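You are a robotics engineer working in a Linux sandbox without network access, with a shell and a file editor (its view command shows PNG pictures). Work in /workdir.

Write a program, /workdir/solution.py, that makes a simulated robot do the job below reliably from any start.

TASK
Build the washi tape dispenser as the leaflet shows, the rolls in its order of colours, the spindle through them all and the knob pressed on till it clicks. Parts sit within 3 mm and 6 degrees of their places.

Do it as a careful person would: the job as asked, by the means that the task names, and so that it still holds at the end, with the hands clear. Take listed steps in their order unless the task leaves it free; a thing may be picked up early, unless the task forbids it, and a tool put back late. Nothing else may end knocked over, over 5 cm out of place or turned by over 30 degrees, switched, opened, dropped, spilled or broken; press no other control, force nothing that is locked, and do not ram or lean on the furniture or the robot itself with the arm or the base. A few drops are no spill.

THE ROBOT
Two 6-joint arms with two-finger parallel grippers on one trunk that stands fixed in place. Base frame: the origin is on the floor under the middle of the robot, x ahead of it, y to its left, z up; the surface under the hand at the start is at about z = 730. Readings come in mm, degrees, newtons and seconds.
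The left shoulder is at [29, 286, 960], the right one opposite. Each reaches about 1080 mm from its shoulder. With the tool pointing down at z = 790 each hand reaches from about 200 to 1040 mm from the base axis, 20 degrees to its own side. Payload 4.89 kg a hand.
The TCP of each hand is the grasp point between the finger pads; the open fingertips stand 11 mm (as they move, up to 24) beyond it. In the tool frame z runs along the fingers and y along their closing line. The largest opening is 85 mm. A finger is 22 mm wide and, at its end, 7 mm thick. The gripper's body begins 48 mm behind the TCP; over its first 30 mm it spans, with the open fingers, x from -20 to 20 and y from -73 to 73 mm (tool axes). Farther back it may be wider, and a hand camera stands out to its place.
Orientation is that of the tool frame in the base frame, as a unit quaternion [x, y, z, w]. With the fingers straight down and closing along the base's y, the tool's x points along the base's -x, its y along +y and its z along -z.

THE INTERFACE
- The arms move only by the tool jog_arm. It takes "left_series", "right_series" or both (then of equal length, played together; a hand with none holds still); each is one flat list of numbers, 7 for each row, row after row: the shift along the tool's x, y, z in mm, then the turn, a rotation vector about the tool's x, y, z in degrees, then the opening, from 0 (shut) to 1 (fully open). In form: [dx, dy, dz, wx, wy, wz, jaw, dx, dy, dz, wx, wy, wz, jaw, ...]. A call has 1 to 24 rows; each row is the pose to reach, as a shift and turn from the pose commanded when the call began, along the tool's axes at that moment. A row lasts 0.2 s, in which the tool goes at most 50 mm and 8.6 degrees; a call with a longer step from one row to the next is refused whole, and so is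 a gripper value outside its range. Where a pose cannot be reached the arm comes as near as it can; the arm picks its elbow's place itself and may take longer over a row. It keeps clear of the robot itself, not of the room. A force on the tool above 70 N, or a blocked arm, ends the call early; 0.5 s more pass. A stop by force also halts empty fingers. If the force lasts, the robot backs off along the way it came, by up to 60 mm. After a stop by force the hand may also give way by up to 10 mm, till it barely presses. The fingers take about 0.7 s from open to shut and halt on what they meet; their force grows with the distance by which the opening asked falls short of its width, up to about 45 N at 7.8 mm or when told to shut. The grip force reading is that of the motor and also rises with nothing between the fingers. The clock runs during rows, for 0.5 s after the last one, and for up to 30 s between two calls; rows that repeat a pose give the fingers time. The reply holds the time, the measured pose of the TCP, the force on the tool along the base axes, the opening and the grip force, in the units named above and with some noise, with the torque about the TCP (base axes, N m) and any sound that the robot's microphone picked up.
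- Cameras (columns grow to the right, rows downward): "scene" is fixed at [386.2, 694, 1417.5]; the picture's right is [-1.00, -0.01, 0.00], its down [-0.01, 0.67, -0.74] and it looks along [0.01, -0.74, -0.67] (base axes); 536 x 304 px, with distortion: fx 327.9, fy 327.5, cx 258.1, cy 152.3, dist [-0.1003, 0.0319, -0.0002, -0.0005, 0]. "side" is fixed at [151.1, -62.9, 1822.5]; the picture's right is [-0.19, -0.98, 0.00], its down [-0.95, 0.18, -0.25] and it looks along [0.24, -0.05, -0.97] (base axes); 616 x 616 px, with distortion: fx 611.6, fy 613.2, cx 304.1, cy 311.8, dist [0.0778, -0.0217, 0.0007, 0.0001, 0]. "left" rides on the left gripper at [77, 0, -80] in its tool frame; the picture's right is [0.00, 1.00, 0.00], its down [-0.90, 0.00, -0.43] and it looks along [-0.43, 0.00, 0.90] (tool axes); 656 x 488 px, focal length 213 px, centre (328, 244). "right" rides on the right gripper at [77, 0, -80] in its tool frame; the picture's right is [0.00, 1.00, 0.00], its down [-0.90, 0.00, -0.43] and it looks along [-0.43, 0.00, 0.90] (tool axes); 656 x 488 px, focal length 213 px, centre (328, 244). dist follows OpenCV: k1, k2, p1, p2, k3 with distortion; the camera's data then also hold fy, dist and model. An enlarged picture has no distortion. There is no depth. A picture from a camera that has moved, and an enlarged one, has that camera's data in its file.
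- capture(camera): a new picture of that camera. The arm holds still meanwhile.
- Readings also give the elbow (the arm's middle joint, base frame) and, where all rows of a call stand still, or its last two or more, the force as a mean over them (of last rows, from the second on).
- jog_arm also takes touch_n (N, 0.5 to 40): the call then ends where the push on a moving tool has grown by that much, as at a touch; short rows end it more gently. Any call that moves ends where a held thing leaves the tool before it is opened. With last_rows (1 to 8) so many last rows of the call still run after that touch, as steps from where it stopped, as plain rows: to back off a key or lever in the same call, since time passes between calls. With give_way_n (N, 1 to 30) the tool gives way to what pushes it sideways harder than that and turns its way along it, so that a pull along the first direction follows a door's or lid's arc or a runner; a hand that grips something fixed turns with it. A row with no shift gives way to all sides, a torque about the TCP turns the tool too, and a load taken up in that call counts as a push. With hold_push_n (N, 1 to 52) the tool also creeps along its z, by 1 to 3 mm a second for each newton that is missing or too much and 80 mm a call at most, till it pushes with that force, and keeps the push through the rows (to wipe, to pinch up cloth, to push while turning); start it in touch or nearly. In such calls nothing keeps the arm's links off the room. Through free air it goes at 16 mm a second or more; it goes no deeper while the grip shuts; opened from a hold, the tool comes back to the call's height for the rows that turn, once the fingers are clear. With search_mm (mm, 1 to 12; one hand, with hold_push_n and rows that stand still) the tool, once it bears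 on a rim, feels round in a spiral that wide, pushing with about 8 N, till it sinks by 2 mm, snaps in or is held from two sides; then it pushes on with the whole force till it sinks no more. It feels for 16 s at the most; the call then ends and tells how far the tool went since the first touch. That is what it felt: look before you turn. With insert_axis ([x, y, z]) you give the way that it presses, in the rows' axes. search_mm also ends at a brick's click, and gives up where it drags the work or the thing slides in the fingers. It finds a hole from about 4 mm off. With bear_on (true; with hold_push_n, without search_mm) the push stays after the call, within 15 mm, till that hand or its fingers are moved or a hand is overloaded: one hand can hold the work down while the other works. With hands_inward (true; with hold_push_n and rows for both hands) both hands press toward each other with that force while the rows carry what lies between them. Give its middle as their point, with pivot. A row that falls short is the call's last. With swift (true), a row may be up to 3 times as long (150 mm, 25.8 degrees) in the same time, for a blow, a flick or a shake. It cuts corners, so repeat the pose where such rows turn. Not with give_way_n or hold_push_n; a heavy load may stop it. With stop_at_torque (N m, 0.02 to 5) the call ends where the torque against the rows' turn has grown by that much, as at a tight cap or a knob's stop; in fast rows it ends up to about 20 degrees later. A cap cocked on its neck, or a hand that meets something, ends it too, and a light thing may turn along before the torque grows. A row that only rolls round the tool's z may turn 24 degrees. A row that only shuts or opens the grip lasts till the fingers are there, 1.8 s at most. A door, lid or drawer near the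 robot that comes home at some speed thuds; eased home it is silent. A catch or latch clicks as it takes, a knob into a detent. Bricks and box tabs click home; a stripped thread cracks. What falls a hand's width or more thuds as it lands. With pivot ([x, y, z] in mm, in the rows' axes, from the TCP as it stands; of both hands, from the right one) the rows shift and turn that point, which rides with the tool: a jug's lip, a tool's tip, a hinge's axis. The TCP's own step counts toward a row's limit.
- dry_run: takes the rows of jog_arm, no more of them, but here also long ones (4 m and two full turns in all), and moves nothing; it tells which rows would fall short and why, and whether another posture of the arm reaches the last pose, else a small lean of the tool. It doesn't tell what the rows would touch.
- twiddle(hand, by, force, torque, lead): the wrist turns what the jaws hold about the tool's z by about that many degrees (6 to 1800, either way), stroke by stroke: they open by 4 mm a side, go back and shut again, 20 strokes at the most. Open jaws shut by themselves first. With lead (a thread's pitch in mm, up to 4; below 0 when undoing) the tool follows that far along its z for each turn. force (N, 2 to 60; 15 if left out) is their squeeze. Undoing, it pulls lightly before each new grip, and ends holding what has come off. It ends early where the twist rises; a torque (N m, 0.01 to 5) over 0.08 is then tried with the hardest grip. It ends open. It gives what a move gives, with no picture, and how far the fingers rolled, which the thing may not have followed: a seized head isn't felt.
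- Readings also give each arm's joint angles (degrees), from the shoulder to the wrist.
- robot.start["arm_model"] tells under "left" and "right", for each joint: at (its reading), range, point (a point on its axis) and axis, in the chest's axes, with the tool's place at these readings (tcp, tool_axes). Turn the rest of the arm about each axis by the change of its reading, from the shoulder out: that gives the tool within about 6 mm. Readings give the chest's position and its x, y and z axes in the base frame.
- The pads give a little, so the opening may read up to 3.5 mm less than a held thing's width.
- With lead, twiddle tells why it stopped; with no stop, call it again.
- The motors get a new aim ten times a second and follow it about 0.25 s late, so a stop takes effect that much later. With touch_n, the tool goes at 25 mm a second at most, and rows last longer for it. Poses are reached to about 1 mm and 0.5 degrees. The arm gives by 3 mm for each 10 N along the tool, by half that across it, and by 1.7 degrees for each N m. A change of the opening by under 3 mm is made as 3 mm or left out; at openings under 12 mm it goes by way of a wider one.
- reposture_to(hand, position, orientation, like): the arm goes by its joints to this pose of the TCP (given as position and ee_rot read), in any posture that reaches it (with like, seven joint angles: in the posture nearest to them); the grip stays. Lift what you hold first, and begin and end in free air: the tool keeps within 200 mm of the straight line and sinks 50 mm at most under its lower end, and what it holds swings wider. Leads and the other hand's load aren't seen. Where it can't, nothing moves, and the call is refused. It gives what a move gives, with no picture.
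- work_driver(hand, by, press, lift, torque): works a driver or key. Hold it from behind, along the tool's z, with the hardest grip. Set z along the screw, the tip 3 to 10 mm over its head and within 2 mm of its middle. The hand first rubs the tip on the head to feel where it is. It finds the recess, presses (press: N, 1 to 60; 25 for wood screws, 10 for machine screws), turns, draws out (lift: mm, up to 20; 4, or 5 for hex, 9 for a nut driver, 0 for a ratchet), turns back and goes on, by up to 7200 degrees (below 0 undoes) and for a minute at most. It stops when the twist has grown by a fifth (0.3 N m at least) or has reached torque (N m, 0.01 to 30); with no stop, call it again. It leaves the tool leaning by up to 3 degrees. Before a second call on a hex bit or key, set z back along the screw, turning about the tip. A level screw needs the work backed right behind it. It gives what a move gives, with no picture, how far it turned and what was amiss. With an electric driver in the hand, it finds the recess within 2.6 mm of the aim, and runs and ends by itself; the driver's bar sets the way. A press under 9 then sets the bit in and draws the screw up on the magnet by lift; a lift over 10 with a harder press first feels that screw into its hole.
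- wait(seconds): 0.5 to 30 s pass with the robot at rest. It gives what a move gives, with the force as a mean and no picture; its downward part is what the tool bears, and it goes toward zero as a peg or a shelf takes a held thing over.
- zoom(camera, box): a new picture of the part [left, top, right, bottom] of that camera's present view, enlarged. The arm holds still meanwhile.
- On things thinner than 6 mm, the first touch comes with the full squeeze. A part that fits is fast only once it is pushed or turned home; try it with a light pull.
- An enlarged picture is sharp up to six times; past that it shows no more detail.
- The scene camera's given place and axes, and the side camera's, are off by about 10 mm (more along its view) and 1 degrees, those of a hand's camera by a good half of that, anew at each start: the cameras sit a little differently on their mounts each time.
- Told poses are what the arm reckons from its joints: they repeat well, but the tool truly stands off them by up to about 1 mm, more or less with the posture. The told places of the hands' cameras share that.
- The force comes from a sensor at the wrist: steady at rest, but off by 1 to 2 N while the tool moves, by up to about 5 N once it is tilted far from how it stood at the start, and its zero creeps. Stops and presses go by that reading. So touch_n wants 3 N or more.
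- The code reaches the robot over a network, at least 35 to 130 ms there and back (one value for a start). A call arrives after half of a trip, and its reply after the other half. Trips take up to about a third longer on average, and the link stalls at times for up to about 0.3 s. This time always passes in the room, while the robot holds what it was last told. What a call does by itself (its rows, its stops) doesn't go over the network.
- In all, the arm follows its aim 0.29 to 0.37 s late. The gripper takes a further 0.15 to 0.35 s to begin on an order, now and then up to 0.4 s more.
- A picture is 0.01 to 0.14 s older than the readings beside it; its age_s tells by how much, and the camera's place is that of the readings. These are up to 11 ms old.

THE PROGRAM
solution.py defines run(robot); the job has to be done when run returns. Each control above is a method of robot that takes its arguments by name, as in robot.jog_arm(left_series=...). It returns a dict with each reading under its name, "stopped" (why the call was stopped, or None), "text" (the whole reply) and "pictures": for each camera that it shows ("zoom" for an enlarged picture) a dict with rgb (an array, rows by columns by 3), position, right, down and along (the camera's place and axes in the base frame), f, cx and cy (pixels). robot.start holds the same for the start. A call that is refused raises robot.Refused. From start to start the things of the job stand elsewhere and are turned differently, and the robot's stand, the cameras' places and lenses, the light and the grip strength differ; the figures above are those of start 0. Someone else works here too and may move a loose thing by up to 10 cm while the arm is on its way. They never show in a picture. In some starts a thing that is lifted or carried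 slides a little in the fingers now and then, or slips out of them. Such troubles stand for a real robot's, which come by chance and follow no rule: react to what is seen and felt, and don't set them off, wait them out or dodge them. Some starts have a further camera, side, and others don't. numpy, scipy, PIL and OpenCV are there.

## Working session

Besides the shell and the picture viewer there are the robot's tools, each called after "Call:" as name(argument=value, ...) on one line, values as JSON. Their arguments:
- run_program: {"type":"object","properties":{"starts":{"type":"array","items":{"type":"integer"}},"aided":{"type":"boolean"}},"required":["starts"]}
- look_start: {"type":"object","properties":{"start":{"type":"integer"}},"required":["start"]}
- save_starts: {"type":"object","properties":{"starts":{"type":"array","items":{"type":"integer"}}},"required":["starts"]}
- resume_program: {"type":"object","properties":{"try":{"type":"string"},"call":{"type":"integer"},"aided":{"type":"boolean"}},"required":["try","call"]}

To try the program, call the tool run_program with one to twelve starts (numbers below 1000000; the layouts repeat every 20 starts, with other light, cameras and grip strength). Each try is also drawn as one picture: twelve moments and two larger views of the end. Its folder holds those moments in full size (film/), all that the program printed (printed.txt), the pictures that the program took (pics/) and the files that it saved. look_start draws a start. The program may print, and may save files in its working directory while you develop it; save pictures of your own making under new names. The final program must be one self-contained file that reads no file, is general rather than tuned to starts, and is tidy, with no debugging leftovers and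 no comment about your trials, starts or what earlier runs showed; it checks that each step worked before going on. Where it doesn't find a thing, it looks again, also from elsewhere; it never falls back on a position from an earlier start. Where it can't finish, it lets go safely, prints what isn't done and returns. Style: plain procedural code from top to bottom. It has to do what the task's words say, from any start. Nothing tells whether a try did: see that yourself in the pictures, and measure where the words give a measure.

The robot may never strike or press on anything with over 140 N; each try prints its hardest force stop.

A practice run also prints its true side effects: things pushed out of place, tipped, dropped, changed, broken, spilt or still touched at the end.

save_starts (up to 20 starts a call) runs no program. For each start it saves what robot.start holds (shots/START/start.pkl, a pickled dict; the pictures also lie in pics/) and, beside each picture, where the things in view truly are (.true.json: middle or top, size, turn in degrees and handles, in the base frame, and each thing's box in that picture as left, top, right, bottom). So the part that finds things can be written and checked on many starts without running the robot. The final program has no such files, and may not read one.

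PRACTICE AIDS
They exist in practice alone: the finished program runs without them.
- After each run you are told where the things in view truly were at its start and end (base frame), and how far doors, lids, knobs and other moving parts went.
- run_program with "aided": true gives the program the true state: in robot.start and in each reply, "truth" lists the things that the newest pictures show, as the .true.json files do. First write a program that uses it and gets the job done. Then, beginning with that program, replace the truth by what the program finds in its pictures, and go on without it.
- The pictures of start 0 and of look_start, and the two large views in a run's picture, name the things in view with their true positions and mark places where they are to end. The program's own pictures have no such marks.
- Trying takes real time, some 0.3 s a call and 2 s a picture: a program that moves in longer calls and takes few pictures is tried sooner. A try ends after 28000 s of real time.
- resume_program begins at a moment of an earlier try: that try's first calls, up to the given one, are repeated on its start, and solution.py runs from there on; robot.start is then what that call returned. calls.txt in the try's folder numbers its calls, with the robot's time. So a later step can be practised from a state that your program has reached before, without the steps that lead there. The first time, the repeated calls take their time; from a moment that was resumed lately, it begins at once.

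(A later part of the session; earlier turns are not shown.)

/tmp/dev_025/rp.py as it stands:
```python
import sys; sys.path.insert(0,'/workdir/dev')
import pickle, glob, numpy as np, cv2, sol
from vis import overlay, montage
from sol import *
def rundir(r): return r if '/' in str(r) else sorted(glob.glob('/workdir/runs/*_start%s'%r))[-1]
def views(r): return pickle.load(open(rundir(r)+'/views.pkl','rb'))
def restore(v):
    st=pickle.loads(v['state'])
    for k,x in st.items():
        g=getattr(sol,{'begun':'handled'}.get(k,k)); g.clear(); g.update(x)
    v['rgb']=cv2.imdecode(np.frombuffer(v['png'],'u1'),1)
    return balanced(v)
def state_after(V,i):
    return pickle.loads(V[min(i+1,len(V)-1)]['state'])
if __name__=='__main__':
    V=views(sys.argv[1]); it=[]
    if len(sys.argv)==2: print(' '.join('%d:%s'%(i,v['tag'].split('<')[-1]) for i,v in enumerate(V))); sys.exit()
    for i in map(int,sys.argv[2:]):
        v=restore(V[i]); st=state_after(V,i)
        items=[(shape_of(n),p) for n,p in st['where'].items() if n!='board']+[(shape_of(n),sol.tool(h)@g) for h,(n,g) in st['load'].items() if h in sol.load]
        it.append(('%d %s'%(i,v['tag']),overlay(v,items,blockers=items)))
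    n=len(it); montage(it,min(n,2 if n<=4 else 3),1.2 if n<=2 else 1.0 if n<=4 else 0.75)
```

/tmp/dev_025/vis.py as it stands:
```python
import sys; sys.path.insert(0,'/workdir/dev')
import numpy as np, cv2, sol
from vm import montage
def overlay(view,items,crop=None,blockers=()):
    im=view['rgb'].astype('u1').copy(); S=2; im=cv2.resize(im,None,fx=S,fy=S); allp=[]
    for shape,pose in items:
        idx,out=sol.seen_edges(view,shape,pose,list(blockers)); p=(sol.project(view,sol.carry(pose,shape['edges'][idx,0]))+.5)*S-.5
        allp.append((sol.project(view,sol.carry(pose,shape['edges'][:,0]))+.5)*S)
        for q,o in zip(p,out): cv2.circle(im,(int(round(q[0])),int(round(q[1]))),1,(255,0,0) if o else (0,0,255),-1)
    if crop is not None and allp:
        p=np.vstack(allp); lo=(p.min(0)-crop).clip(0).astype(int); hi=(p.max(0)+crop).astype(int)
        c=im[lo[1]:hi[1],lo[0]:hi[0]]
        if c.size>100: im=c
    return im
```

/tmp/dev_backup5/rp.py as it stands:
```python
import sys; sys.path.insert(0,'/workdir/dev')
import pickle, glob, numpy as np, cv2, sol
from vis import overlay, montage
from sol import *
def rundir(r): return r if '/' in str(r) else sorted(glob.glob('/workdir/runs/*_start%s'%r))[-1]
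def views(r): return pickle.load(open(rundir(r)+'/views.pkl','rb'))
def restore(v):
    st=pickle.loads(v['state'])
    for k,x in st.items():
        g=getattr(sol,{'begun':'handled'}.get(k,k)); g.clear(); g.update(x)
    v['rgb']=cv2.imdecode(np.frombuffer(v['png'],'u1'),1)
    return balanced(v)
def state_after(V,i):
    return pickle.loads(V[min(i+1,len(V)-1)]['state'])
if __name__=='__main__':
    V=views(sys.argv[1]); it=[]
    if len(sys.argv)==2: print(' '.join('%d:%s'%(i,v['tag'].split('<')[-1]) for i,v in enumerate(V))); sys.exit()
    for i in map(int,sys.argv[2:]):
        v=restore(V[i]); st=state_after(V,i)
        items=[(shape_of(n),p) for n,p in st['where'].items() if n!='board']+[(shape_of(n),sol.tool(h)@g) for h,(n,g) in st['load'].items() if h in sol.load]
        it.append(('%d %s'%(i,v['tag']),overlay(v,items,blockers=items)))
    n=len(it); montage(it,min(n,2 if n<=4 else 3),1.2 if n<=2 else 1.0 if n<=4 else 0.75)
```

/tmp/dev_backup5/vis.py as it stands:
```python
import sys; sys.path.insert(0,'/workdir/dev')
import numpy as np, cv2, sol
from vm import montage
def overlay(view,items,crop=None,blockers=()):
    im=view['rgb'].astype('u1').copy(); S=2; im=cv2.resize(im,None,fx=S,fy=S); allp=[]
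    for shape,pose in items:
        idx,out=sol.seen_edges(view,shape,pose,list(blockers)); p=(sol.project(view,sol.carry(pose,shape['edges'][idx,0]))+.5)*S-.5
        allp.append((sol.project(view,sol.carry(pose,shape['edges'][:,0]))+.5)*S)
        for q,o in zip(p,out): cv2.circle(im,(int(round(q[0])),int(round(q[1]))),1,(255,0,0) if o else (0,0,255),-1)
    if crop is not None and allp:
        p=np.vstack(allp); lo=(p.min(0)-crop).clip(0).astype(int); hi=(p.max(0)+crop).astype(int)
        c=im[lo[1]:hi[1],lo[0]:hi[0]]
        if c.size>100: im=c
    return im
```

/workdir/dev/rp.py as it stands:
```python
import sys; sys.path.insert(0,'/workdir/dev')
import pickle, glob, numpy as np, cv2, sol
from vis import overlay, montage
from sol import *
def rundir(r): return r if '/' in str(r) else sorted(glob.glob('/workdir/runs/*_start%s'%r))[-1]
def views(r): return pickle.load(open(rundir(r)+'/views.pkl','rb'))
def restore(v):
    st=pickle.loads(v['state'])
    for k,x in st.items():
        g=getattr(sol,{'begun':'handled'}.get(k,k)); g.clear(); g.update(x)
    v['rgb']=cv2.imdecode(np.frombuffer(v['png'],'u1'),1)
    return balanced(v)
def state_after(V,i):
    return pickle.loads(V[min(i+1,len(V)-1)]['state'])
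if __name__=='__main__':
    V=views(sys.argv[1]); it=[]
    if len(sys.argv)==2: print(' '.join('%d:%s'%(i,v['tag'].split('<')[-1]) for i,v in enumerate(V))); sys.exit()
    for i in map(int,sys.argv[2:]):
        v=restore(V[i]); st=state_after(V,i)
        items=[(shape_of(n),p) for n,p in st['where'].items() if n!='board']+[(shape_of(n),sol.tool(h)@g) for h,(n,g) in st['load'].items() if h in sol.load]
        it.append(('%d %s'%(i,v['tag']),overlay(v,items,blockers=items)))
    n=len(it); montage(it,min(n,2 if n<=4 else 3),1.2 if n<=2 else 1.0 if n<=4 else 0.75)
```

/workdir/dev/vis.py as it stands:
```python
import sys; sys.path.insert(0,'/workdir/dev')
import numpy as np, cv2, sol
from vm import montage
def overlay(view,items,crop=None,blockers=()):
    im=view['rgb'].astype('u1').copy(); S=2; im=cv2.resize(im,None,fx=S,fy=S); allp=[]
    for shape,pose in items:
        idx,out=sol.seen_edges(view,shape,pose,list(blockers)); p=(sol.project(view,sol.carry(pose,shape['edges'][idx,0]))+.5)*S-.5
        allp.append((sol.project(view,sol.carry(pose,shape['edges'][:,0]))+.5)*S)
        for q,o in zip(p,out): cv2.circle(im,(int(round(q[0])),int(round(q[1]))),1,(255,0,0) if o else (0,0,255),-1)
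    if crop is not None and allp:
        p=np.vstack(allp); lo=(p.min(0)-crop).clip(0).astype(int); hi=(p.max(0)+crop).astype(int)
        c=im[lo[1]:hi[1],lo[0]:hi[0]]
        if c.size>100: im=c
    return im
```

```bash
cd /workdir; head -80 runs/026_start73/trace.txt; python3 dev/rp.py runs/026_start73 | head -50
```

```text
cal right 4 True [714.7 -70.6 738.    0.    0.   -0.1] [-2.8  5.3 -5.7  0.4  0.3  0.3]
cal left 4 True [715.2 -69.7 738.    0.    0.    0.1] [-0.2 -5.6  2.4  0.4  0.1 -0.1]
  survey spindle 0.74 [845. -68. 755.]
  survey rail 0.48 [874. 239. 745.]
  survey bar 0.76 [809. 174. 745.]
  survey left cheek 0.47 [ 859. -170.  771.]
  survey right cheek 0.6 [ 883. -142.  772.]
  survey pink 0.45 [ 813. -361.  745.]
  survey orange 0.4 [ 733. -359.  745.]
  survey yellow 0.42 [ 624. -128.  745.]
  survey green 0.45 [ 811. -453.  747.]
  survey teal 0.35 [ 657. -245.  746.]
  survey blue 0.39 [ 722. -427.  745.]
  survey purple 0.29 [ 873. -375.  745.]
  survey knob 0.61 [634. 339. 745.]
  confirm left cheek 0.18 [ 887.5 -116.3  771.5] tilt 0  t89 v13 c49
  confirm left cheek 0.22 [ 891.  -348.9  771.5] tilt 0  t96 v15 c55
  confirm left cheek 0.62 [ 897.5 -349.   771.6] tilt 2  t99 v16 c58
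99 s: no hand can get at the left cheek
  confirm left cheek 0.59 [ 898.5 -349.3  771.6] tilt 0  t101 v17 c61
101 s: no hand can get at the left cheek
  confirm left cheek 0.61 [ 898.7 -389.2  771.5] tilt 0  t103 v18 c64
  confirm left cheek 0.63 [ 898.7 -389.2  771.5] tilt 0  t105 v19 c67
  hover left cheek 0.50 [ 898.7 -388.6  771.5] tilt 0  t108 v20 c70
116 s: the fingers did not get hold of the left cheek
  confirm left cheek 0.65 [ 898.7 -388.7  771.5] tilt 0  t118 v21 c79
  seated? left cheek [[183.6, -394.4, 0.0]] 89.9
  hover left cheek 0.57 [ 898.8 -387.9  771.5] tilt 0  t121 v22 c82
  seated? left cheek [[183.7, -393.7, 0.0]] 89.9
130 s: the fingers did not get hold of the left cheek
cal right 4 True [714.5 -70.5 738.    0.    0.    0. ] [-2.7  5.2 -5.8  0.4  0.3  0.2]
cal left 4 True [715.1 -69.5 738.    0.    0.    0. ] [-0.2 -5.8  2.3  0.4  0.1 -0.1]
  confirm left cheek 0.66 [ 898.9 -388.   771.5] tilt 0  t189 v33 c128
  seated? left cheek [[183.8, -394.0, 0.0]] 89.9
  hover left cheek 0.60 [ 899.  -388.4  771.5] tilt 0  t192 v34 c131
  seated? left cheek [[183.8, -394.3, 0.0]] 89.9
202 s: the fingers did not get hold of the left cheek
  confirm left cheek 0.64 [ 899.1 -388.4  771.4] tilt 0  t203 v35 c140
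  seated? left cheek [[183.9, -394.4, 0.0]] 90.0
  hover left cheek 0.55 [ 899.1 -387.9  771.4] tilt 0  t207 v36 c143
  seated? left cheek [[183.9, -393.9, 0.0]] 90.0
217 s: the fingers did not get hold of the left cheek
  confirm left cheek 0.69 [ 898.7 -387.9  771.4] tilt 0  t218 v37 c152
  seated? left cheek [[183.5, -394.0, 0.0]] 90.0
  hover left cheek 0.54 [ 898.7 -387.9  771.4] tilt 0  t222 v38 c155
  seated? left cheek [[183.5, -394.0, 0.0]] 90.0
231 s: the fingers did not get hold of the left cheek
  confirm left cheek 0.69 [ 898.7 -387.9  771.4] tilt 0  t232 v39 c164
  seated? left cheek [[183.6, -393.9, 0.0]] 89.9
  hover left cheek 0.59 [ 898.8 -387.9  771.4] tilt 0  t236 v40 c167
  seated? left cheek [[183.6, -393.9, 0.0]] 89.9
246 s: the fingers did not get hold of the left cheek
  confirm left cheek 0.65 [ 899.  -388.   771.3] tilt 0  t247 v41 c176
  seated? left cheek [[183.8, -393.9, 0.0]] 90.0
  hover left cheek 0.60 [ 899.  -387.9  771.3] tilt 1  t250 v42 c179
  seated? left cheek [[183.9, -393.9, 0.0]] 90.0
259 s: the fingers did not get hold of the left cheek
  confirm left cheek 0.67 [ 898.8 -387.9  771.3] tilt 0  t261 v43 c188
  seated? left cheek [[183.7, -393.9, 0.0]] 90.0
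  hover left cheek 0.58 [ 898.8 -387.8  771.3] tilt 0  t264 v44 c191
  seated? left cheek [[183.7, -393.8, 0.0]] 90.0
274 s: the fingers did not get hold of the left cheek
  confirm left cheek 0.68 [ 898.9 -387.5  771.3] tilt 0  t276 v45 c200
  seated? left cheek [[183.7, -393.5, 0.0]] 90.0
  hover left cheek 0.54 [ 898.9 -387.5  771.3] tilt 0  t279 v46 c203
  seated? left cheek [[183.7, -393.5, 0.0]] 90.0
288 s: the fingers did not get hold of the left cheek
  confirm left cheek 0.68 [ 898.9 -387.4  771.3] tilt 0  t290 v47 c212
  seated? left cheek [[183.8, -393.4, 0.0]] 90.0
  hover left cheek 0.57 [ 899.  -387.4  771.3] tilt 1  t293 v48 c215
  seated? left cheek [[183.8, -393.4, 0.0]] 90.0
302 s: the fingers did not get hold of the left cheek
  confirm left cheek 0.68 [ 898.9 -387.4  771.3] tilt 1  t304 v49 c224
  seated? left cheek [[183.8, -393.4, 0.0]] 90.0
  hover left cheek 0.46 [ 898.9 -387.7  771.3] tilt 1  t307 v50 c227
  seated? left cheek [[183.8, -393.6, 0.0]] 90.0
316 s: the fingers did not get hold of the left cheek
  confirm left cheek 0.67 [ 898.8 -387.6  771.3] tilt 0  t318 v51 c236
  seated? left cheek [[183.6, -393.6, 0.0]] 90.0
  hover left cheek 0.55 [ 898.8 -387.   771.3] tilt 0  t321 v52 c239
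0:attempt 1:attempt 2:get_bearings 3:get_bearings 4:get_bearings 5:get_bearings 6:get_bearings 7:get_bearings 8:get_bearings 9:get_bearings 10:attempt 11:attempt 12:attempt 13:inspect 14:advance 15:inspect 16:inspect 17:inspect 18:inspect 19:inspect 20:hover 21:inspect 22:hover 23:regain_bearings 24:regain_bearings 25:get_bearings 26:get_bearings 27:get_bearings 28:get_bearings 29:get_bearings 30:get_bearings 31:get_bearings 32:get_bearings 33:inspect 34:hover 35:inspect 36:hover 37:inspect 38:hover 39:inspect 40:hover 41:inspect 42:hover 43:inspect 44:hover 45:inspect 46:hover 47:inspect 48:hover 49:inspect 50:hover 51:inspect 52:hover
```

View /workdir/runs/026_start73/film.png

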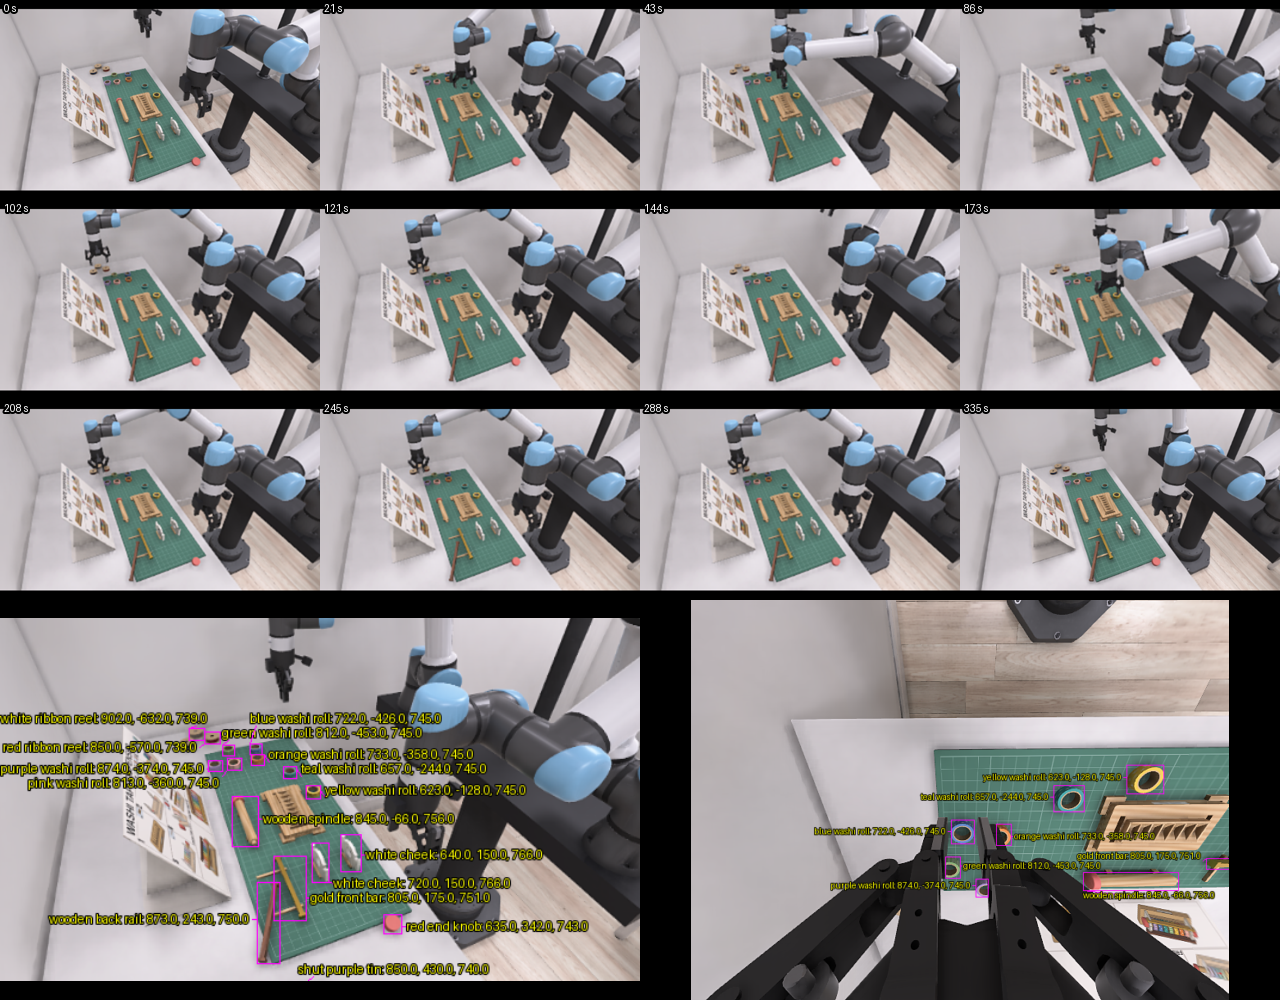

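```bash
cd /workdir; cat dev/p6_find.py; cat dev/p5_board.py
```

```text
# ---------------------------------------------------------------- finding parts

CELL = 2.0
RESTS = {  # how a part can lie: its turn, the height of its origin, and the yaws to try
    'roll': [(np.eye(4), 7.5, [0]), (turn('x', 90), 21.5, range(0, 180, 15))],
    'knob': [(np.eye(4), 8, [0]), (turn('x', 90), 17, range(0, 180, 15))],
    'rail': [(np.eye(4), 6, range(0, 180, 3))],
    'spindle': [(turn('x', -90), 17, range(0, 360, 5))],
    'cheek': [(np.eye(4), 33.5, range(0, 180, 6)), (turn('x', 90), 4, range(0, 360, 12))]}
WIDE, NARROW = [6, 4, 2.5, 1.5, 1.2, 1], [1.5, 1.2, 1, 1]


def others(name):
    """The shapes and poses of everything else that may hide a part."""
    things = [(shape_of(other), pose) for other, pose in where.items() if other not in (name, 'board')]
    return things + [(shape_of(held), tool(hand) @ grip) for hand, (held, grip) in load.items() if held != name]


def footprints(shape, rest):
    """For each colour of a shape, where it shows from straight above."""
    span = np.arange(-1, 1.001, 1 / (shape['radius'] // CELL + 8)) * (shape['radius'] // CELL + 8) * CELL
    grid = carry(inverse(rest), np.stack(np.meshgrid(span, span, np.arange(-34, 25, 3.0), indexing='ij'), -1))
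    masks = {}
    for piece in shape['prisms']:
        masks[piece['colour']] = masks.get(piece['colour'], 0) | (gap([piece], grid) < 0).any(2)
    return {colour: mask.astype(np.uint8) for colour, mask in masks.items()}


def guesses(view, name, centre, reach):
    """The likeliest poses of a part in an area, from the pattern of its colours."""
    shape, found = shape_of(name), []
    xs, ys = (np.arange(c - r - shape['radius'], c + r + shape['radius'], CELL) for c, r in zip(centre, reach))
    for rest, height, yaws in RESTS[kind(name)]:
        masks = footprints(shape, rest)
        main = max(masks, key=lambda colour: masks[colour].sum())
        border = cv2.dilate(masks[main], np.ones((11, 11))) - cv2.dilate(masks[main], np.ones((5, 5)))
        kernels = {colour: mask / mask.sum() * (1.0 if colour == main else 0.3) for colour, mask in masks.items()}
        kernels[main] = kernels[main] - 0.8 * border / border.sum()
        maps = {colour: np.multiply(*from_above(view, likeness(view, colour), xs, ys, MAT_Z + height + 4)) for colour in masks}
        size = len(border)
        scores = np.array([sum(cv2.filter2D(maps[colour], -1, cv2.warpAffine(
            kernel, cv2.getRotationMatrix2D((size // 2, size // 2), yaw, 1), (size, size)), borderType=cv2.BORDER_CONSTANT)
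            for colour, kernel in kernels.items()) for yaw in yaws])
        best = scores.max(0)
        if main == 'white':
            best *= floor_height(np.dstack([*np.meshgrid(xs, ys, indexing='ij'), 0 * best]) + 0.0) == MAT_Z
        for _ in range(3):
            row, column = np.unravel_index(best.argmax(), best.shape)
            point = np.array([xs[row], ys[column], 0])
            pose = shift(*point + UP * (floor_height(point) + height)) @ turn('z', yaws[scores[:, row, column].argmax()]) @ rest
            found.append((best[row, column], pose))
            cv2.circle(best, (column, row), int(shape['radius'] / CELL / 2) + 5, 0, -1)
    holders = [where['board'] @ shift(x, 220, 33.5) @ turn('z', 90) for x in (5, -75) if kind(name) == 'cheek']
    holders = [pose for pose in holders if (np.abs(pose[:2, 3] - centre) < reach).all()]
    return holders + [pose for score, pose in sorted(found, key=lambda item: -item[0])[:4] if score > 0.2]


def match(views, name, pose):
    return np.mean([agreement(view, shape_of(name), pose, others(name)) for view in views])


def variants(name, pose):
    """Other ways in which a part may lie that look much the same from above: rolled over, or tipped."""
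    found = []
    if kind(name) == 'rail' and not near_seat(name, pose):
        found += [pose @ turn('y', angle) for angle in either_way(30, 60) + [90]]
    if kind(name) in ('roll', 'knob') or name in handled:
        found += [placed(turn('z', yaw) @ turn('x', 18) @ turn('z', -yaw) @ pose, pose[:3, 3]) for yaw in range(0, 360, 60)]
    return found


def lifted(view, pose, height):
    """The pose that looks the same in a picture but lies higher."""
    sight = view['pose'][:3, 3] - pose[:3, 3]
    return shift(*sight * height / sight[2]) @ pose


def refine(views, name, guess, thorough=True):
    """The pose of a part at rest near a guess, and how well it matches."""
    shape, blockers = shape_of(name), others(name)
    tilt = 2 if kind(name) in ('cheek', 'spindle') and name not in handled else 8
    trials = [(guess, [4, 4, 0.5, 0.3, 0.3, 6], WIDE), (guess, [1.5, 1.5, 1, 1, 1, 1], NARROW),
              (guess, [5, 5, 5, tilt, tilt, 6], [10] + WIDE)]
    fits = [fit(views, shape, start, doubt, reaches, blockers, np.eye(4)) for start, doubt, reaches in trials]
    scores = [match(views, name, pose) * weight for pose, weight in zip(fits, (1, 1, 0.96))]
    if thorough and (max(scores) < 0.8 or kind(name) == 'rail'):
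        for start in variants(name, fits[np.argmax(scores)]):
            reaches = WIDE[1:] if len(views) == 1 else [14, 10] + WIDE
            fits.append(fit(views, shape, start, [4, 4, 4, tilt, tilt, 4], reaches, blockers, np.eye(4)))
            scores.append(match(views, name, fits[-1]) * 0.92)
    pose = fits[np.argmax(scores)]
    points = carry(pose, shape['edges'][:, 0])
    buried = (floor_height(points, -3) - 1 - points[:, 2]).max()
    return lifted(views[0], pose, max(0, buried)), max(scores)


def plausibility(name, pose):
    """Less than 1 for a rare way of lying, and for a place that proved wrong, is taken up or is in mid-air."""
    if name in handled and near_seat(name, pose):
        return 1.0
    room = clearance(carry(pose, shape_of(name)['faces'][::7, :1]), [name])
    wrong = any(name == other and length(pose[:3, 3] - place[:3, 3]) < shape_of(name)['radius'] for other, place in mistaken)
    twin = any(length(pose[:3, 3] - where[other][:3, 3]) < 12 for other in ORDER if other in where and other != name)
    if name in handled:
        odd = 0.75 ** (room.min() > 5 and pose[2, 3] > fallen(name, pose)[2, 3] + 3)
    else:
        rare = room.min() > 5 if kind(name) == 'cheek' else kind(name) in ('roll', 'knob') and abs(pose[2, 2]) < 0.6
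        odd = 0.6 ** rare * 0.6 ** (np.mean(room < -1) > 0.04)
    return odd * 0.7 ** wrong * 0.3 ** twin


def seek(view, name, centre, reach):
    """The best match for a part in an area. One that has been picked up may have fallen onto the dispenser."""
    found = [(None, 0.0)]
    for guess in guesses(view, name, centre, reach):
        beside = np.abs(carry(inverse(where['base']), guess[:3, 3])[:2]) - [50, 98]
        for height in (0, 18, 36, 54) if name in handled and beside.max() < 25 else [0]:
            pose, score = refine([view], name, lifted(view, guess, height), thorough=False)
            found.append((pose, score * plausibility(name, pose)))
        if max(score for _, score in found) > 0.6:
            break
    return max(found, key=lambda item: item[1])


def usual_hand(name):
    return 'right' if kind(name) in ('roll', 'spindle') else 'left'


def hands_for(name, point):
    """Both hands, the one that is better placed for a part first."""
    usual = 'left' if name in ROLLS and near_seat(name, shift(*point)) else usual_hand(name)
    above = shift(*point + 60 * UP) @ down()
    return sorted(SIDE, key=lambda hand: awkwardness(hand, above) + 150 * (hand != usual))


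def look_down(hands, point, height, yaws=(0, 45, -45, 90, -90)):
    """Brings the camera of the first hand that can get there over a point."""
    for hand in hands:
        make_room(hand)
        if view_from_above(hand, point, height, yaws):
            return hand
    raise Trouble('neither hand can look there')


def focus(name):
    """The middle and the radius of what there is to see of a part: of a spindle that is in, only the head."""
    if name == 'spindle' and near_seat(name, where[name]):
        return carry(where[name], [0, 0, -90]), 25
    return where[name][:3, 3], shape_of(name)['radius']


def close_look(hand, name):
    point, radius = focus(name)
    return photo(hand, around(point, radius + 30, 10))


def survey():
    """Notes where the loose parts lie, from three pictures along the board."""
    views = {y: photo(look_down([hand, OTHER[hand]], on_board(-40, y), 310, [0]))
             for hand, y in (('left', 270), ('left', 0), ('right', -270))}
    for name in sorted(ORDER, key=lambda name: -shape_of(name)['radius']):
        pose, score = max((seek(view, name, on_board(20, y)[:2], (220, 230)) for y, view in views.items()), key=lambda item: item[1])
        print('  survey', name, round(score, 2), None if pose is None else pose[:3, 3].round())  # DBG
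        if score > 0.15:
            where[name] = pose


def inspect(name):
    """A close picture of where a part is thought to be. A bar in its notches is seen aslant, to show if it is down."""
    point, _ = focus(name)
    if kind(name) == 'rail' and near_seat(name, where[name]):
        hand = look_down(hands_for(name, point), point + [110 if point[0] < 480 else -110, 0, 0], 180, [90, -90])
    else:
        hand = look_down(hands_for(name, point), point, 200)
    return close_look(hand, name)


def confirm(name, least):
    """Measures a part where it is thought to be, or near there. Gives the picture, or None if it is not there."""
    for _ in range(3):
        view, (point, radius) = inspect(name), focus(name)
        found = [refine([view], name, where[name])]
        if not near_seat(name, where[name]) and (name in handled or found[0][1] < 0.7):
            nearby, _ = seek(view, name, point[:2], [max(40, radius)] * 2)
            found += [] if nearby is None else [refine([view], name, nearby)]
        where[name], score = max(((pose, score * plausibility(name, pose)) for pose, score in found), key=lambda item: item[1])
        note('confirm', name, where[name], score)  # DBG
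        if score < 0.2 or length(focus(name)[0] - point) < 25:
            break
    if score > least:
        return view
    del where[name]


def locate(name):
    """Finds a part, wherever it has got to, and gives a close picture of it."""
    stations = [on_board(x, y) for x in (-60, 70) for y in (0, 260, -260)] + [on_board(0, 450), on_board(0, -430)]
    if name in where:
        last = np.r_[where[name][:2, 3], MAT_Z]
        stations = [last] + sorted(stations, key=lambda point: length(point - last))
        if view := confirm(name, 0.3 if near_seat(name, where[name]) else 0.4):
            return view
    for point in stations:
        view = photo(look_down(hands_for(name, point), point, 290))
        pose, score = seek(view, name, point[:2], (220, 230))
        if score > 0.12:
            where[name] = pose
            if view := confirm(name, 0.35):
                return view
    raise Trouble('the %s is nowhere to be seen' % name)


# ---------------------------------------------------------------- the board and the cameras


def on_plane(view, pixels, height):
    """Where the lines of sight through pixels meet a level plane."""
    rays = np.c_[(pixels - view['centre']) / view['f'], np.ones(len(pixels))] @ view['pose'][:3, :3].T
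    return view['pose'][:3, 3] + rays * (height - view['pose'][2, 3]) / rays[:, 2:]


def from_above(view, image, xs, ys, height):
    """The picture redrawn on a level plane, with x down the rows and y along them, and where it is valid."""
    points = np.dstack([*np.meshgrid(xs, ys, indexing='ij'), np.full((len(xs), len(ys)), height)])
    pixels = project(view, points).astype(np.float32)
    valid = ((pixels > 0) & (pixels < np.array(image.shape[1::-1]) - 1)).all(-1)
    return sample(image, pixels), valid & (carry(inverse(view['pose']), points)[..., 2] > 1)


def stencil(outlines, yaw, cell, size):
    """Outlines drawn filled around the middle of a square, as from_above would show them."""
    mask = np.zeros((size, size), np.uint8)
    for outline in outlines:
        points = np.array(outline) @ turn('z', yaw)[:2, :2].T
        cv2.fillConvexPoly(mask, np.round((points[:, ::-1] / cell + size // 2) * 16).astype(np.int32), 1, shift=4)
    return mask.astype(np.float32)


def find_board(views):
    """The pose of the board, roughly, from the outline of its mat and the wooden base on it."""
    cell = 5.0
    xs, ys = np.arange(0, 1300, cell), np.arange(-900, 900, cell)
    mat, table, wood = (np.max([np.multiply(*from_above(view, likeness(view, colour), xs, ys, height)) for view in views], 0)
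                        for colour, height in (('mat', MAT_Z), ('white', MAT_Z), ('wood', MAT_Z + 17)))
    (x0, y0), (x1, y1) = MAT_CENTRE - MAT_HALF, MAT_CENTRE + MAT_HALF
    best = 0, None
    for yaw in range(-24, 25, 3):
        inside, wider, base = (stencil([outline], yaw, cell, 211) for outline in (
            box(x0, x1, y0, y1), box(x0 - 30, x1 + 30, y0 - 30, y1 + 30), box(-52, 52, -100, 100)))
        score = sum(cv2.filter2D(image, -1, mask, borderType=cv2.BORDER_CONSTANT) for image, mask in (
            (mat - table * (1 - mat), 2 * inside - wider), (wood - mat, 4 * base))) / inside.sum()
        row, column = np.unravel_index(score.argmax(), score.shape)
        if score.max() > best[0]:
            best = score.max(), shift(xs[row], ys[column], MAT_Z) @ turn('z', yaw)
    return best[1] if best[0] > 0.55 else None


def grid_marks(view, board):
    """Points on the mat's printed lines with the lines' normals, and the pixels where the picture shows them."""
    nodes = np.array(list(itertools.product(range(-110, 151, 20), range(-230, 231, 20), [0])), float)
    points = np.vstack([nodes + [0, 10, 0], nodes + [10, 0, 0]])
    normals = np.repeat([[1.0, 0, 0], [0, 1.0, 0]], len(nodes), 0)
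    offsets = np.arange(-7, 7.01, 0.2)
    lines = points[:, None] + offsets[:, None] * normals[:, None]
    strips = [project(view, carry(board, lines + k * np.cross(normals, UP)[:, None])) for k in (-4, -2, 0, 2, 4)]
    level = sum(sample(view['image'], strip).mean(-1) for strip in strips) / 5
    ridge = (gaussian_filter1d(level, 2, axis=1) - gaussian_filter1d(level, 7, axis=1))[:, 10:-10]
    green = np.mean([sample(likeness(view, 'mat'), strip).mean(1) for strip in strips], 0) > 0.85
    near = length(carry(board, points) - view['pose'][:3, 3]) < 1.6 * view['f']
    good = green & near & (ridge.max(1) > 0.008)
    seen = points + offsets[10:-10][ridge.argmax(1), None] * normals
    return points[good], normals[good], project(view, carry(board, seen[good]))


def solve_mount(views, boards):
    """How a hand's camera truly sits, and where the board is, from the mat's grid in several pictures."""
    marks = [grid_marks(view, board) for view, board in zip(views, boards)]

    def posed(values):
        return shift(*values[:2]) @ where['board'] @ turn('z', values[2]), twist(values[3:])

    def misfit(values):
        board, correction = posed(values)
        errors = [((carry(inverse(board), on_plane(dict(view, pose=view['told'] @ correction), pixels, MAT_Z)) - points)
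                   * normals).sum(1) for view, (points, normals, pixels) in zip(views, marks)]
        return np.hstack(errors + [0.02 * values[3:6], 0.3 * values[6:]])

    values = least_squares(misfit, np.zeros(9), loss='soft_l1', f_scale=1.0).x
    values = least_squares(misfit, values, loss='cauchy', f_scale=0.4).x
    errors = np.abs(misfit(values))
    return *posed(values), len(errors) > 150 and np.median(errors) < 0.5


def board_in(view):
    """The board's pose as one picture shows it through a camera that is not yet corrected."""
    poses = [fit([view], SHAPES['board'], where['board'] @ shift(x, y), [20, 20, 8, 0.4, 0.4, 4], [20, 12, 6, 3, 1.5, 1.2, 1])
             for x, y in ((0, 0), (8, 8), (8, -8), (-8, 8), (-8, -8))]
    return max(poses, key=lambda pose: agreement(view, SHAPES['board'], pose))


def calibrate(hand):
    """Finds how a hand's camera sits, and with it the board's exact place."""
    make_room(hand)
    views, boards = [], []
    for height in (200, 240):
        for y, yaw in ((120 * SIDE[hand], 0), (0, 90 * SIDE[hand]), (-120 * SIDE[hand], 0), (0, -90 * SIDE[hand])):
            if view_from_above(hand, on_board(-10, y), height, [yaw]):
                views.append(photo(hand))
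                boards.append(board_in(views[-1]))
        if len(views) > 2:
            board, correction, fitted = solve_mount(views, boards)
            print('cal', hand, len(views), fitted, untwist(board).round(1), untwist(correction).round(1))  # DBG
            if fitted:
                where['board'], mount[hand] = board, correction
                shade[hand] = np.median([view['shade'] for view in views], 0)
                return
    raise Trouble('the %s camera does not show the mat clearly' % hand)


def get_bearings():
    """Finds the board from high up, then corrects both hand cameras on its mat."""
    for hand in SIDE:
        aim[hand], opening[hand], mount[hand] = tool(hand), 85, np.eye(4)
        move(hand, raised(aim[hand], max(0, 1090 - aim[hand][2, 3])))
    views = []
    for x, y in ((400, 250), (600, 200), (450, 380)):
        for hand in sorted(SIDE, key=lambda hand: SIDE[hand] * aim[hand][1, 3]):
            move(hand, shift(x, y * SIDE[hand], 1170) @ down(0, -15))
        views += [photo(hand) for hand in SIDE]
        board = find_board(views)
        if board is not None:
            where['board'] = where['base'] = board
            for hand in ('right', 'left'):
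                calibrate(hand)
            where['base'] = where['board']
            return True
    raise Trouble('the board is nowhere to be seen')
```

```bash
cd /workdir; cat dev/rp.py; cat dev/p4_fit.py; cat dev/p3_camera.py; head -30 runs/025_start43/trace.txt
```

```text
import sys; sys.path.insert(0,'/workdir/dev')
import pickle, glob, numpy as np, cv2, sol
from vis import overlay, montage
from sol import *
def rundir(r): return r if '/' in str(r) else sorted(glob.glob('/workdir/runs/*_start%s'%r))[-1]
def views(r): return pickle.load(open(rundir(r)+'/views.pkl','rb'))
def restore(v):
    st=pickle.loads(v['state'])
    for k,x in st.items():
        g=getattr(sol,{'begun':'handled'}.get(k,k)); g.clear(); g.update(x)
    v['rgb']=cv2.imdecode(np.frombuffer(v['png'],'u1'),1)
    return balanced(v)
def state_after(V,i):
    return pickle.loads(V[min(i+1,len(V)-1)]['state'])
if __name__=='__main__':
    V=views(sys.argv[1]); it=[]
    if len(sys.argv)==2: print(' '.join('%d:%s'%(i,v['tag'].split('<')[-1]) for i,v in enumerate(V))); sys.exit()
    for i in map(int,sys.argv[2:]):
        v=restore(V[i]); st=state_after(V,i)
        items=[(shape_of(n),p) for n,p in st['where'].items() if n!='board']+[(shape_of(n),sol.tool(h)@g) for h,(n,g) in st['load'].items() if h in sol.load]
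        it.append(('%d %s'%(i,v['tag']),overlay(v,items,blockers=items)))
    n=len(it); montage(it,min(n,2 if n<=4 else 3),1.2 if n<=2 else 1.0 if n<=4 else 0.75)
# ---------------------------------------------------------------- fitting shapes to pictures

RAY_STEPS = np.r_[1:12:1.0, 12:40:2.0, 40:150:4.0]


def in_sight(view, points, blockers):
    """Which points lie in the picture with nothing between them and the camera."""
    pixels = project(view, points)
    seen = ((pixels > 4) & (pixels < np.array(view['rgb'].shape[1::-1]) - 5)).all(1)
    rays = view['pose'][:3, 3] - points
    steps = points[:, None] + rays[:, None] * np.minimum(RAY_STEPS / length(rays)[:, None], 0.9)[..., None]
    fingers = [(FINGER, view['tool'] @ pose, 85, 1.0) for pose in finger_poses(view['width'])]
    solids = [(shape['prisms'], pose, shape['radius'], -0.1) for shape, pose in blockers]
    for prisms, pose, radius, margin in fingers + [(PALM['prisms'][:1], view['tool'], 110, 0)] + solids:
        near = (length(steps - pose[:3, 3]) < radius) & seen[:, None]
        seen[np.nonzero(near)[0][gap(prisms, carry(inverse(pose), steps[near])) < margin]] = False
    return seen


def thinned(mask, most):
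    index = np.flatnonzero(mask)
    return index[np.random.default_rng(0).permutation(len(index))[:most]]


def facing(shape, normals, sight, least=0.0):
    """Which faces show their colour to the camera. The sides of the shiny bar only mirror what is around."""
    return ((normals * sight).sum(1) > least * length(sight)) & ((normals[:, 2] > 0.4) | (shape is not SHAPES['bar']))


def seen_edges(view, shape, pose, blockers):
    """The edge samples in sight, and which of them outline a patch of one colour."""
    point = carry(pose, shape['edges'][:, 0])
    first, second = (shape['edges'][:, i] @ pose[:3, :3].T for i in (2, 3))
    sight = view['pose'][:3, 3] - point
    facing_first, facing_second = facing(shape, first, sight), facing(shape, second, sight)
    outline = np.where(shape['seam'], facing_second, facing_first != facing_second)
    crease = facing_first & facing_second & ((first * second).sum(1) < 0.85)
    index = thinned(outline | crease, 700)
    index = index[in_sight(view, (point + 0.4 * (first + second))[index], blockers + [(shape, pose)])]
    return index, outline[index]


def edge_lines(view, shape, pose, index):
    """For edge samples: the pixel, the outward normal in the picture and the pixels to a millimetre."""
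    edges = shape['edges'][index]
    point = carry(pose, edges[:, 0])
    pixel = project(view, point)
    along = project(view, point + edges[:, 1] @ pose[:3, :3].T) - pixel
    normal = along[:, ::-1] * [1, -1] / (length(along)[:, None] + 1e-9)
    outward = np.where(shape['seam'][index, None], edges[:, 2], edges[:, 2] + edges[:, 3])
    normal *= np.sign(((project(view, point + outward @ pose[:3, :3].T) - pixel) * normal).sum(1))[:, None]
    return pixel, normal, view['f'] / carry(inverse(view['pose']), point)[:, 2].clip(20)


def profiles(image, pixel, normal, offsets):
    lines = pixel[:, None] + offsets[..., None] * normal[:, None]
    return sum(sample(image, lines + k * normal[:, None, ::-1] * [1, -1]) for k in (-1.5, 0, 1.5)) / 3


def edge_offsets(view, shape, pose, index, reach, by_colour):
    """Searches across each edge sample for the edge in the picture. Gives the offset in mm and its strength."""
    pixel, normal, scale = edge_lines(view, shape, pose, index)
    step = max(0.4 / np.median(scale), reach / 14)
    blur = max(1.0 / np.median(scale), 0.9 * by_colour) / step
    count = int(reach / step + 2.5 * blur) + 1
    offsets = np.arange(-count, count + 1) * step
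    if by_colour:
        level = np.zeros((len(index), len(offsets)))
        for colour in set(shape['edge_colours'][index]):
            own = shape['edge_colours'][index] == colour
            level[own] = profiles(likeness(view, colour), pixel[own], normal[own], offsets * scale[own, None])
        strength = (-2.5 * blur * gaussian_filter1d(level, blur, axis=1, order=1, mode='nearest')).clip(0)
    else:
        level = np.sqrt(profiles(view['image'], pixel, normal, offsets * scale[:, None]))
        strength = length(2.5 * blur * gaussian_filter1d(level, blur, axis=1, order=1, mode='nearest'))
        strength = strength / (strength + 0.06)
    before, middle, after = strength[:, :-2], strength[:, 1:-1], strength[:, 2:]
    peaks = middle * (middle > before) * (middle >= after) * np.exp(-(offsets[1:-1] / reach) ** 2)
    best = np.arange(len(index)), peaks.argmax(1)
    bend = np.minimum(before[best] - 2 * middle[best] + after[best], -1e-9)
    found = offsets[1:-1][best[1]] + step * (0.5 * (before[best] - after[best]) / bend).clip(-0.5, 0.5)
    return found, middle[best] * (peaks[best] > 0), normal, scale


def fit(views, shape, guess, doubt, reaches, blockers=(), frame=None):
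    """Moves a shape from a guess onto its edges in the pictures.

    doubt is how far it may be off along and about the axes of frame (its own, if left out).
    reaches are the search widths, round by round; the wide rounds go by colour, the narrow ones by contrast.
    """
    frame = placed(guess if frame is None else frame, guess[:3, 3])
    doubt, change, sights = np.maximum(doubt, 1e-3), np.zeros(6), None

    def posed(step):
        return frame @ twist(step) @ inverse(frame) @ guess

    for count, reach in enumerate(reaches):
        pose, by_colour = posed(change), reach > 1.5
        if count % 2 == 0:
            sights = [seen_edges(view, shape, pose, list(blockers)) for view in views]
        slopes, offsets, weights = [], [], []
        for view, (index, outline) in zip(views, sights):
            index = index[outline] if by_colour else index
            if len(index) > 5:
                found, strength, normal, scale = edge_offsets(view, shape, pose, index, reach, by_colour)
                moved = [project(view, carry(posed(change + 0.1 * unit), shape['edges'][index, 0]))
                         for unit in np.r_[np.zeros((1, 6)), np.eye(6)]]
                slopes.append(((np.array(moved[1:]) - moved[0]) * normal).sum(2).T / scale[:, None] / 0.1)
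                offsets.append(found)
                weights.append(strength ** 2)
        if not slopes:
            break
        slopes, offsets, weights, step = np.vstack(slopes), np.hstack(offsets), np.hstack(weights), np.zeros(6)
        for tolerance in reach * np.array([1, 0.6, 0.35, 0.25, 0.2]):
            weight = weights / (1 + ((offsets - slopes @ step) / tolerance) ** 2) ** 2 / (1.0 if by_colour else 0.5) ** 2 / 4
            step = np.linalg.solve(slopes.T * weight @ slopes + np.diag(doubt ** -2.0),
                                   slopes.T @ (weight * offsets) - change / doubt ** 2)
        change += step
    return posed(change)


def painted(view, shape, pose, blockers):
    """The share of a shape's faces in sight that show the right colour. On the shiny bar a streak of glare counts too."""
    point, normal = carry(pose, shape['faces'][:, 0]), shape['faces'][:, 1] @ pose[:3, :3].T
    index = thinned(facing(shape, normal, view['pose'][:3, 3] - point, 0.2), 400)
    index = index[in_sight(view, (point + 0.5 * normal)[index], list(blockers) + [(shape, pose)])]
    if len(index) < 10:
        return 0.0
    pixels, colours = project(view, point[index]), shape['face_colours'][index]
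    shown = sum(sample(likeness(view, colour), pixels) * (colours == colour) for colour in set(colours))
    return np.maximum(shown, 0.85 * (colours == 'gold') * sample(view['glare'], pixels)).mean()


def agreement(view, shape, pose, blockers=()):
    """How well a pose matches a picture, from 0 to 1: the share of right colours times that of edges found."""
    index, outline = seen_edges(view, shape, pose, list(blockers))
    if outline.sum() < 10:
        return 0.0
    found, strength, _, scale = edge_offsets(view, shape, pose, index[outline], 1.2, False)
    edged = np.mean((2 * strength).clip(0, 1) * np.exp(-(found / np.maximum(0.8, 1.2 / scale)) ** 2))
    return painted(view, shape, pose, blockers) * edged


# ---------------------------------------------------------------- pictures

FRAME = np.array([656, 488])
MAT_COLOUR = np.array([82.0, 127.0, 113.0])
COLOURS = {  # red, green and blue in full light; then windows: hue, its half width, least and most saturation, least value
    'mat': [(0, 0, 0), (161, 11, 0.12, 0.48, 0.15)],
    'white': [(0, 0, 0), (0, 190, -1, 0.14, 0.3)],
    'wood': [(0.80, 0.70, 0.53), (37, 13, 0.16, 0.52, 0.15)],
    'brown': [(0, 0, 0), (17, 12, 0.17, 0.6, 0.12)],
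    'gold': [(0.95, 0.82, 0.40), (48, 13, 0.3, 1.1, 0.15), (70, 26, 0.1, 0.6, 0.85)],
    'red': [(0.90, 0.51, 0.49), (2, 13, 0.28, 0.8, 0.2)],
    'pink': [(0.92, 0.69, 0.67), (3, 18, 0.12, 0.42, 0.3)],
    'orange': [(0.90, 0.57, 0.33), (25, 10, 0.44, 1.1, 0.25)],
    'yellow': [(0.92, 0.79, 0.33), (48, 10, 0.46, 1.1, 0.25)],
    'green': [(0.60, 0.80, 0.56), (104, 28, 0.18, 0.8, 0.2)],
    'teal': [(0, 0, 0), (180, 11, 0.42, 1.1, 0.15)],
    'blue': [(0.41, 0.57, 0.80), (215, 18, 0.27, 1.1, 0.2)],
    'purple': [(0.71, 0.63, 0.87), (262, 26, 0.15, 0.8, 0.2)]}
LENS_CENTRE = np.array([77.0, 0.0, -80.0])
lens = {}         # hand -> its camera's pose in the tool frame, focal length and picture centre
shade = {}        # hand -> the colour of the mat in its camera


def camera_pose(picture):
    u, _, vt = np.linalg.svd(np.array([picture['right'], picture['down'], picture['along']]).T)
    pose = shift(*picture['position'])
    pose[:3, :3] = u @ vt
    return pose


def project(view, points):
    local = (points - view['pose'][:3, 3]) @ view['pose'][:3, :3]
    return local[..., :2] / np.maximum(local[..., 2:], 1) * view['f'] + view['centre']


def balanced(view):
    """Adds the picture's colours as they would be in plain light, judged by the green of the mat.

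    Once a camera's tint is known, only the brightness is judged anew.
    """
    image = cv2.GaussianBlur(view['rgb'].astype(np.float32), (0, 0), 0.7)
    pixels = image[::4, ::4].reshape(-1, 3) + 1
    tints = np.log(pixels[:, [0, 2]] / pixels[:, [1]])
    known = view['hand'] in shade
    colour = shade.get(view['hand'], MAT_COLOUR)
    for radius in [0.07] if known else [0.25, 0.15, 0.1, 0.07]:
        green = (length(tints - np.log(colour[[0, 2]] / colour[1])) < radius) & (pixels[:, 1] > 50)
        if green.mean() > 0.005:
            colour = colour * np.median(pixels[green, 1]) / colour[1] if known else np.median(pixels[green], 0)
    view['shade'], view['image'] = colour, image * (MAT_COLOUR / colour / 255).astype(np.float32)
    burnt = image > np.maximum(0.94 * np.percentile(pixels, 99.8, axis=0), 205)
    view['burnt'] = burnt & ~burnt.all(2, keepdims=True)
    view['glare'] = cv2.morphologyEx(np.float32(burnt[..., :2].all(2)), cv2.MORPH_TOPHAT, np.ones((int(view['f'] / 5),) * 2))
    view['likeness'] = {}
    return view


def likeness(view, colour):
    """A picture that is 1 where a pixel has the colour and falls to 0 where it has not; overexposure is allowed for."""
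    if colour not in view['likeness']:
        lit, *windows = COLOURS[colour]
        restored = np.maximum(view['image'], view['burnt'] * np.float32(lit))
        hue, saturation, value = cv2.split(cv2.cvtColor(restored, cv2.COLOR_RGB2HSV))
        margins = [np.minimum.reduce([(width - np.abs((hue - middle + 180) % 360 - 180)) / 6, (saturation - low) / 0.06,
                                      (high - saturation) / 0.08, (value - dark) / 0.1])
                   for middle, width, low, high, dark in windows]
        view['likeness'][colour] = np.clip(np.max(margins, 0) + 0.5, 0, 1)
    return view['likeness'][colour]


def sample(image, pixels):
    grid = pixels.reshape(len(pixels), -1, 2).astype(np.float32)
    return cv2.remap(image, grid, None, cv2.INTER_LINEAR).reshape(pixels.shape[:-1] + image.shape[2:])


def photo(hand, points=None):
    """A picture of a hand's camera, enlarged on the given points."""
    if points is None:
        picture = robot.capture(camera=hand)['pictures'][hand]
        lens[hand] = dict(pose=inverse(tool(hand)) @ camera_pose(picture), f=picture['f'],
                          centre=np.array([picture['cx'], picture['cy']]))
    else:
        pixels = project(dict(lens[hand], pose=tool(hand) @ lens[hand]['pose'] @ mount[hand]), points)
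        low, high = pixels.min(0).clip(0, FRAME), pixels.max(0).clip(0, FRAME)
        size = FRAME * np.clip(((high - low) / FRAME).max(), 0.18, 1)
        corner = ((low + high - size) / 2).clip(0, FRAME - size)
        picture = robot.zoom(camera=hand, box=[int(v) for v in np.r_[corner, corner + size].round()])['pictures']['zoom']
    told = camera_pose(picture)
    view = dict(rgb=picture['rgb'], told=told, pose=told @ mount[hand], f=picture['f'], hand=hand, tool=tool(hand),
                centre=np.array([picture['cx'], picture['cy']]) - 0.5, width=reading[hand + '_width'])
    return balanced(view)


def around(point, radius, height=0.0):
    return point + np.array(list(itertools.product((-radius, radius), (-radius, radius), (-height, height))))


def view_from_above(hand, point, height, yaws=(0, 45, -45, 90, -90)):
    """Brings a hand's camera as nearly over a point as the arm and the leaflet allow. Tells whether it could."""
    outward = point - [60, 420 * SIDE[hand], point[2]]
    options = []
    for yaw, aside in itertools.product(yaws, np.arange(-5, 6) * 0.1 * height):
        eye = point + UP * height + aside * outward / length(outward)
        pose = shift(*eye) @ down(yaw) @ shift(0.15 * height) @ shift(*-LENS_CENTRE)
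        x, _, z = carry(inverse(pose), point) - LENS_CENTRE
        if -0.5 < x / z < 0.2 and clearance(swept_points(hand, [pose]))[0] > 12:
            options.append((abs(aside) + 2 * effort(hand, pose), pose))
    return any(travel(hand, pose) for _, pose in sorted(options, key=lambda option: option[0])[:8])


cal right 4 True [ 365.  -170.8  738.     0.     0.     0.1] [ 0.2 -3.3  8.   0.4 -0.1  0.2]
cal left 4 True [ 365.  -169.2  738.     0.     0.     0.1] [ -8.3   2.8 -10.9  -0.3   0.1   0.4]
  survey spindle 0.81 [ 495. -167.  755.]
  survey rail 0.44 [516. 160. 745.]
  survey bar 0.88 [343. 224. 745.]
  survey left cheek 0.48 [527.  68. 771.]
  survey right cheek 0.47 [290.  51. 772.]
  survey pink 0.41 [ 232. -514.  745.]
  survey orange 0.4 [229. -31. 746.]
  survey yellow 0.35 [ 525. -323.  746.]
  survey green 0.37 [ 308. -358.  745.]
  survey teal 0.39 [ 318. -579.  743.]
  survey blue 0.29 [ 427. -497.  746.]
  survey purple 0.34 [ 255. -227.  747.]
  survey knob 0.92 [ 240. -108.  746.]
  confirm left cheek 0.27 [539.  127.2 770.6] tilt 0  t83 v13 c50
  confirm left cheek 0.50 [548.4 127.  770.5] tilt 1  t88 v14 c53
  hover left cheek 0.54 [551.1 132.  769.4] tilt 4  t92 v15 c56
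102 s: the fingers did not get hold of the left cheek
  confirm left cheek 0.77 [494.9 215.4 773.3] tilt 28  t104 v16 c65
  confirm left cheek 0.64 [438.6 228.1 771.6] tilt 12  t106 v17 c68
  confirm left cheek 0.67 [434.4 229.6 771.7] tilt 8  t109 v18 c71
  seated? left cheek [[69.5, 322.3, -7.3]] [ 8.  -0.   0.1]
  hover left cheek 0.33 [434.8 229.5 771.7] tilt 8  t114 v19 c74
114 s: the left cheek is no longer where it was
  confirm left cheek 0.45 [399.3 233.3 771.5] tilt 2  t117 v20 c77
  confirm left cheek 0.42 [385.4 234.  771.5] tilt 1  t120 v21 c80
  seated? left cheek [[20.5, 326.7, -7.5]] [ 1.3 -0.   0.2]
  hover left cheek 0.55 [386.3 233.5 771.5] tilt 1  t123 v22 c83
132 s: the fingers did not get hold of the left cheek
```

```bash
cd /workdir; python3 dev/rp.py runs/026_start73 10 11 13 16 19 20
```

```text
(no output)
```

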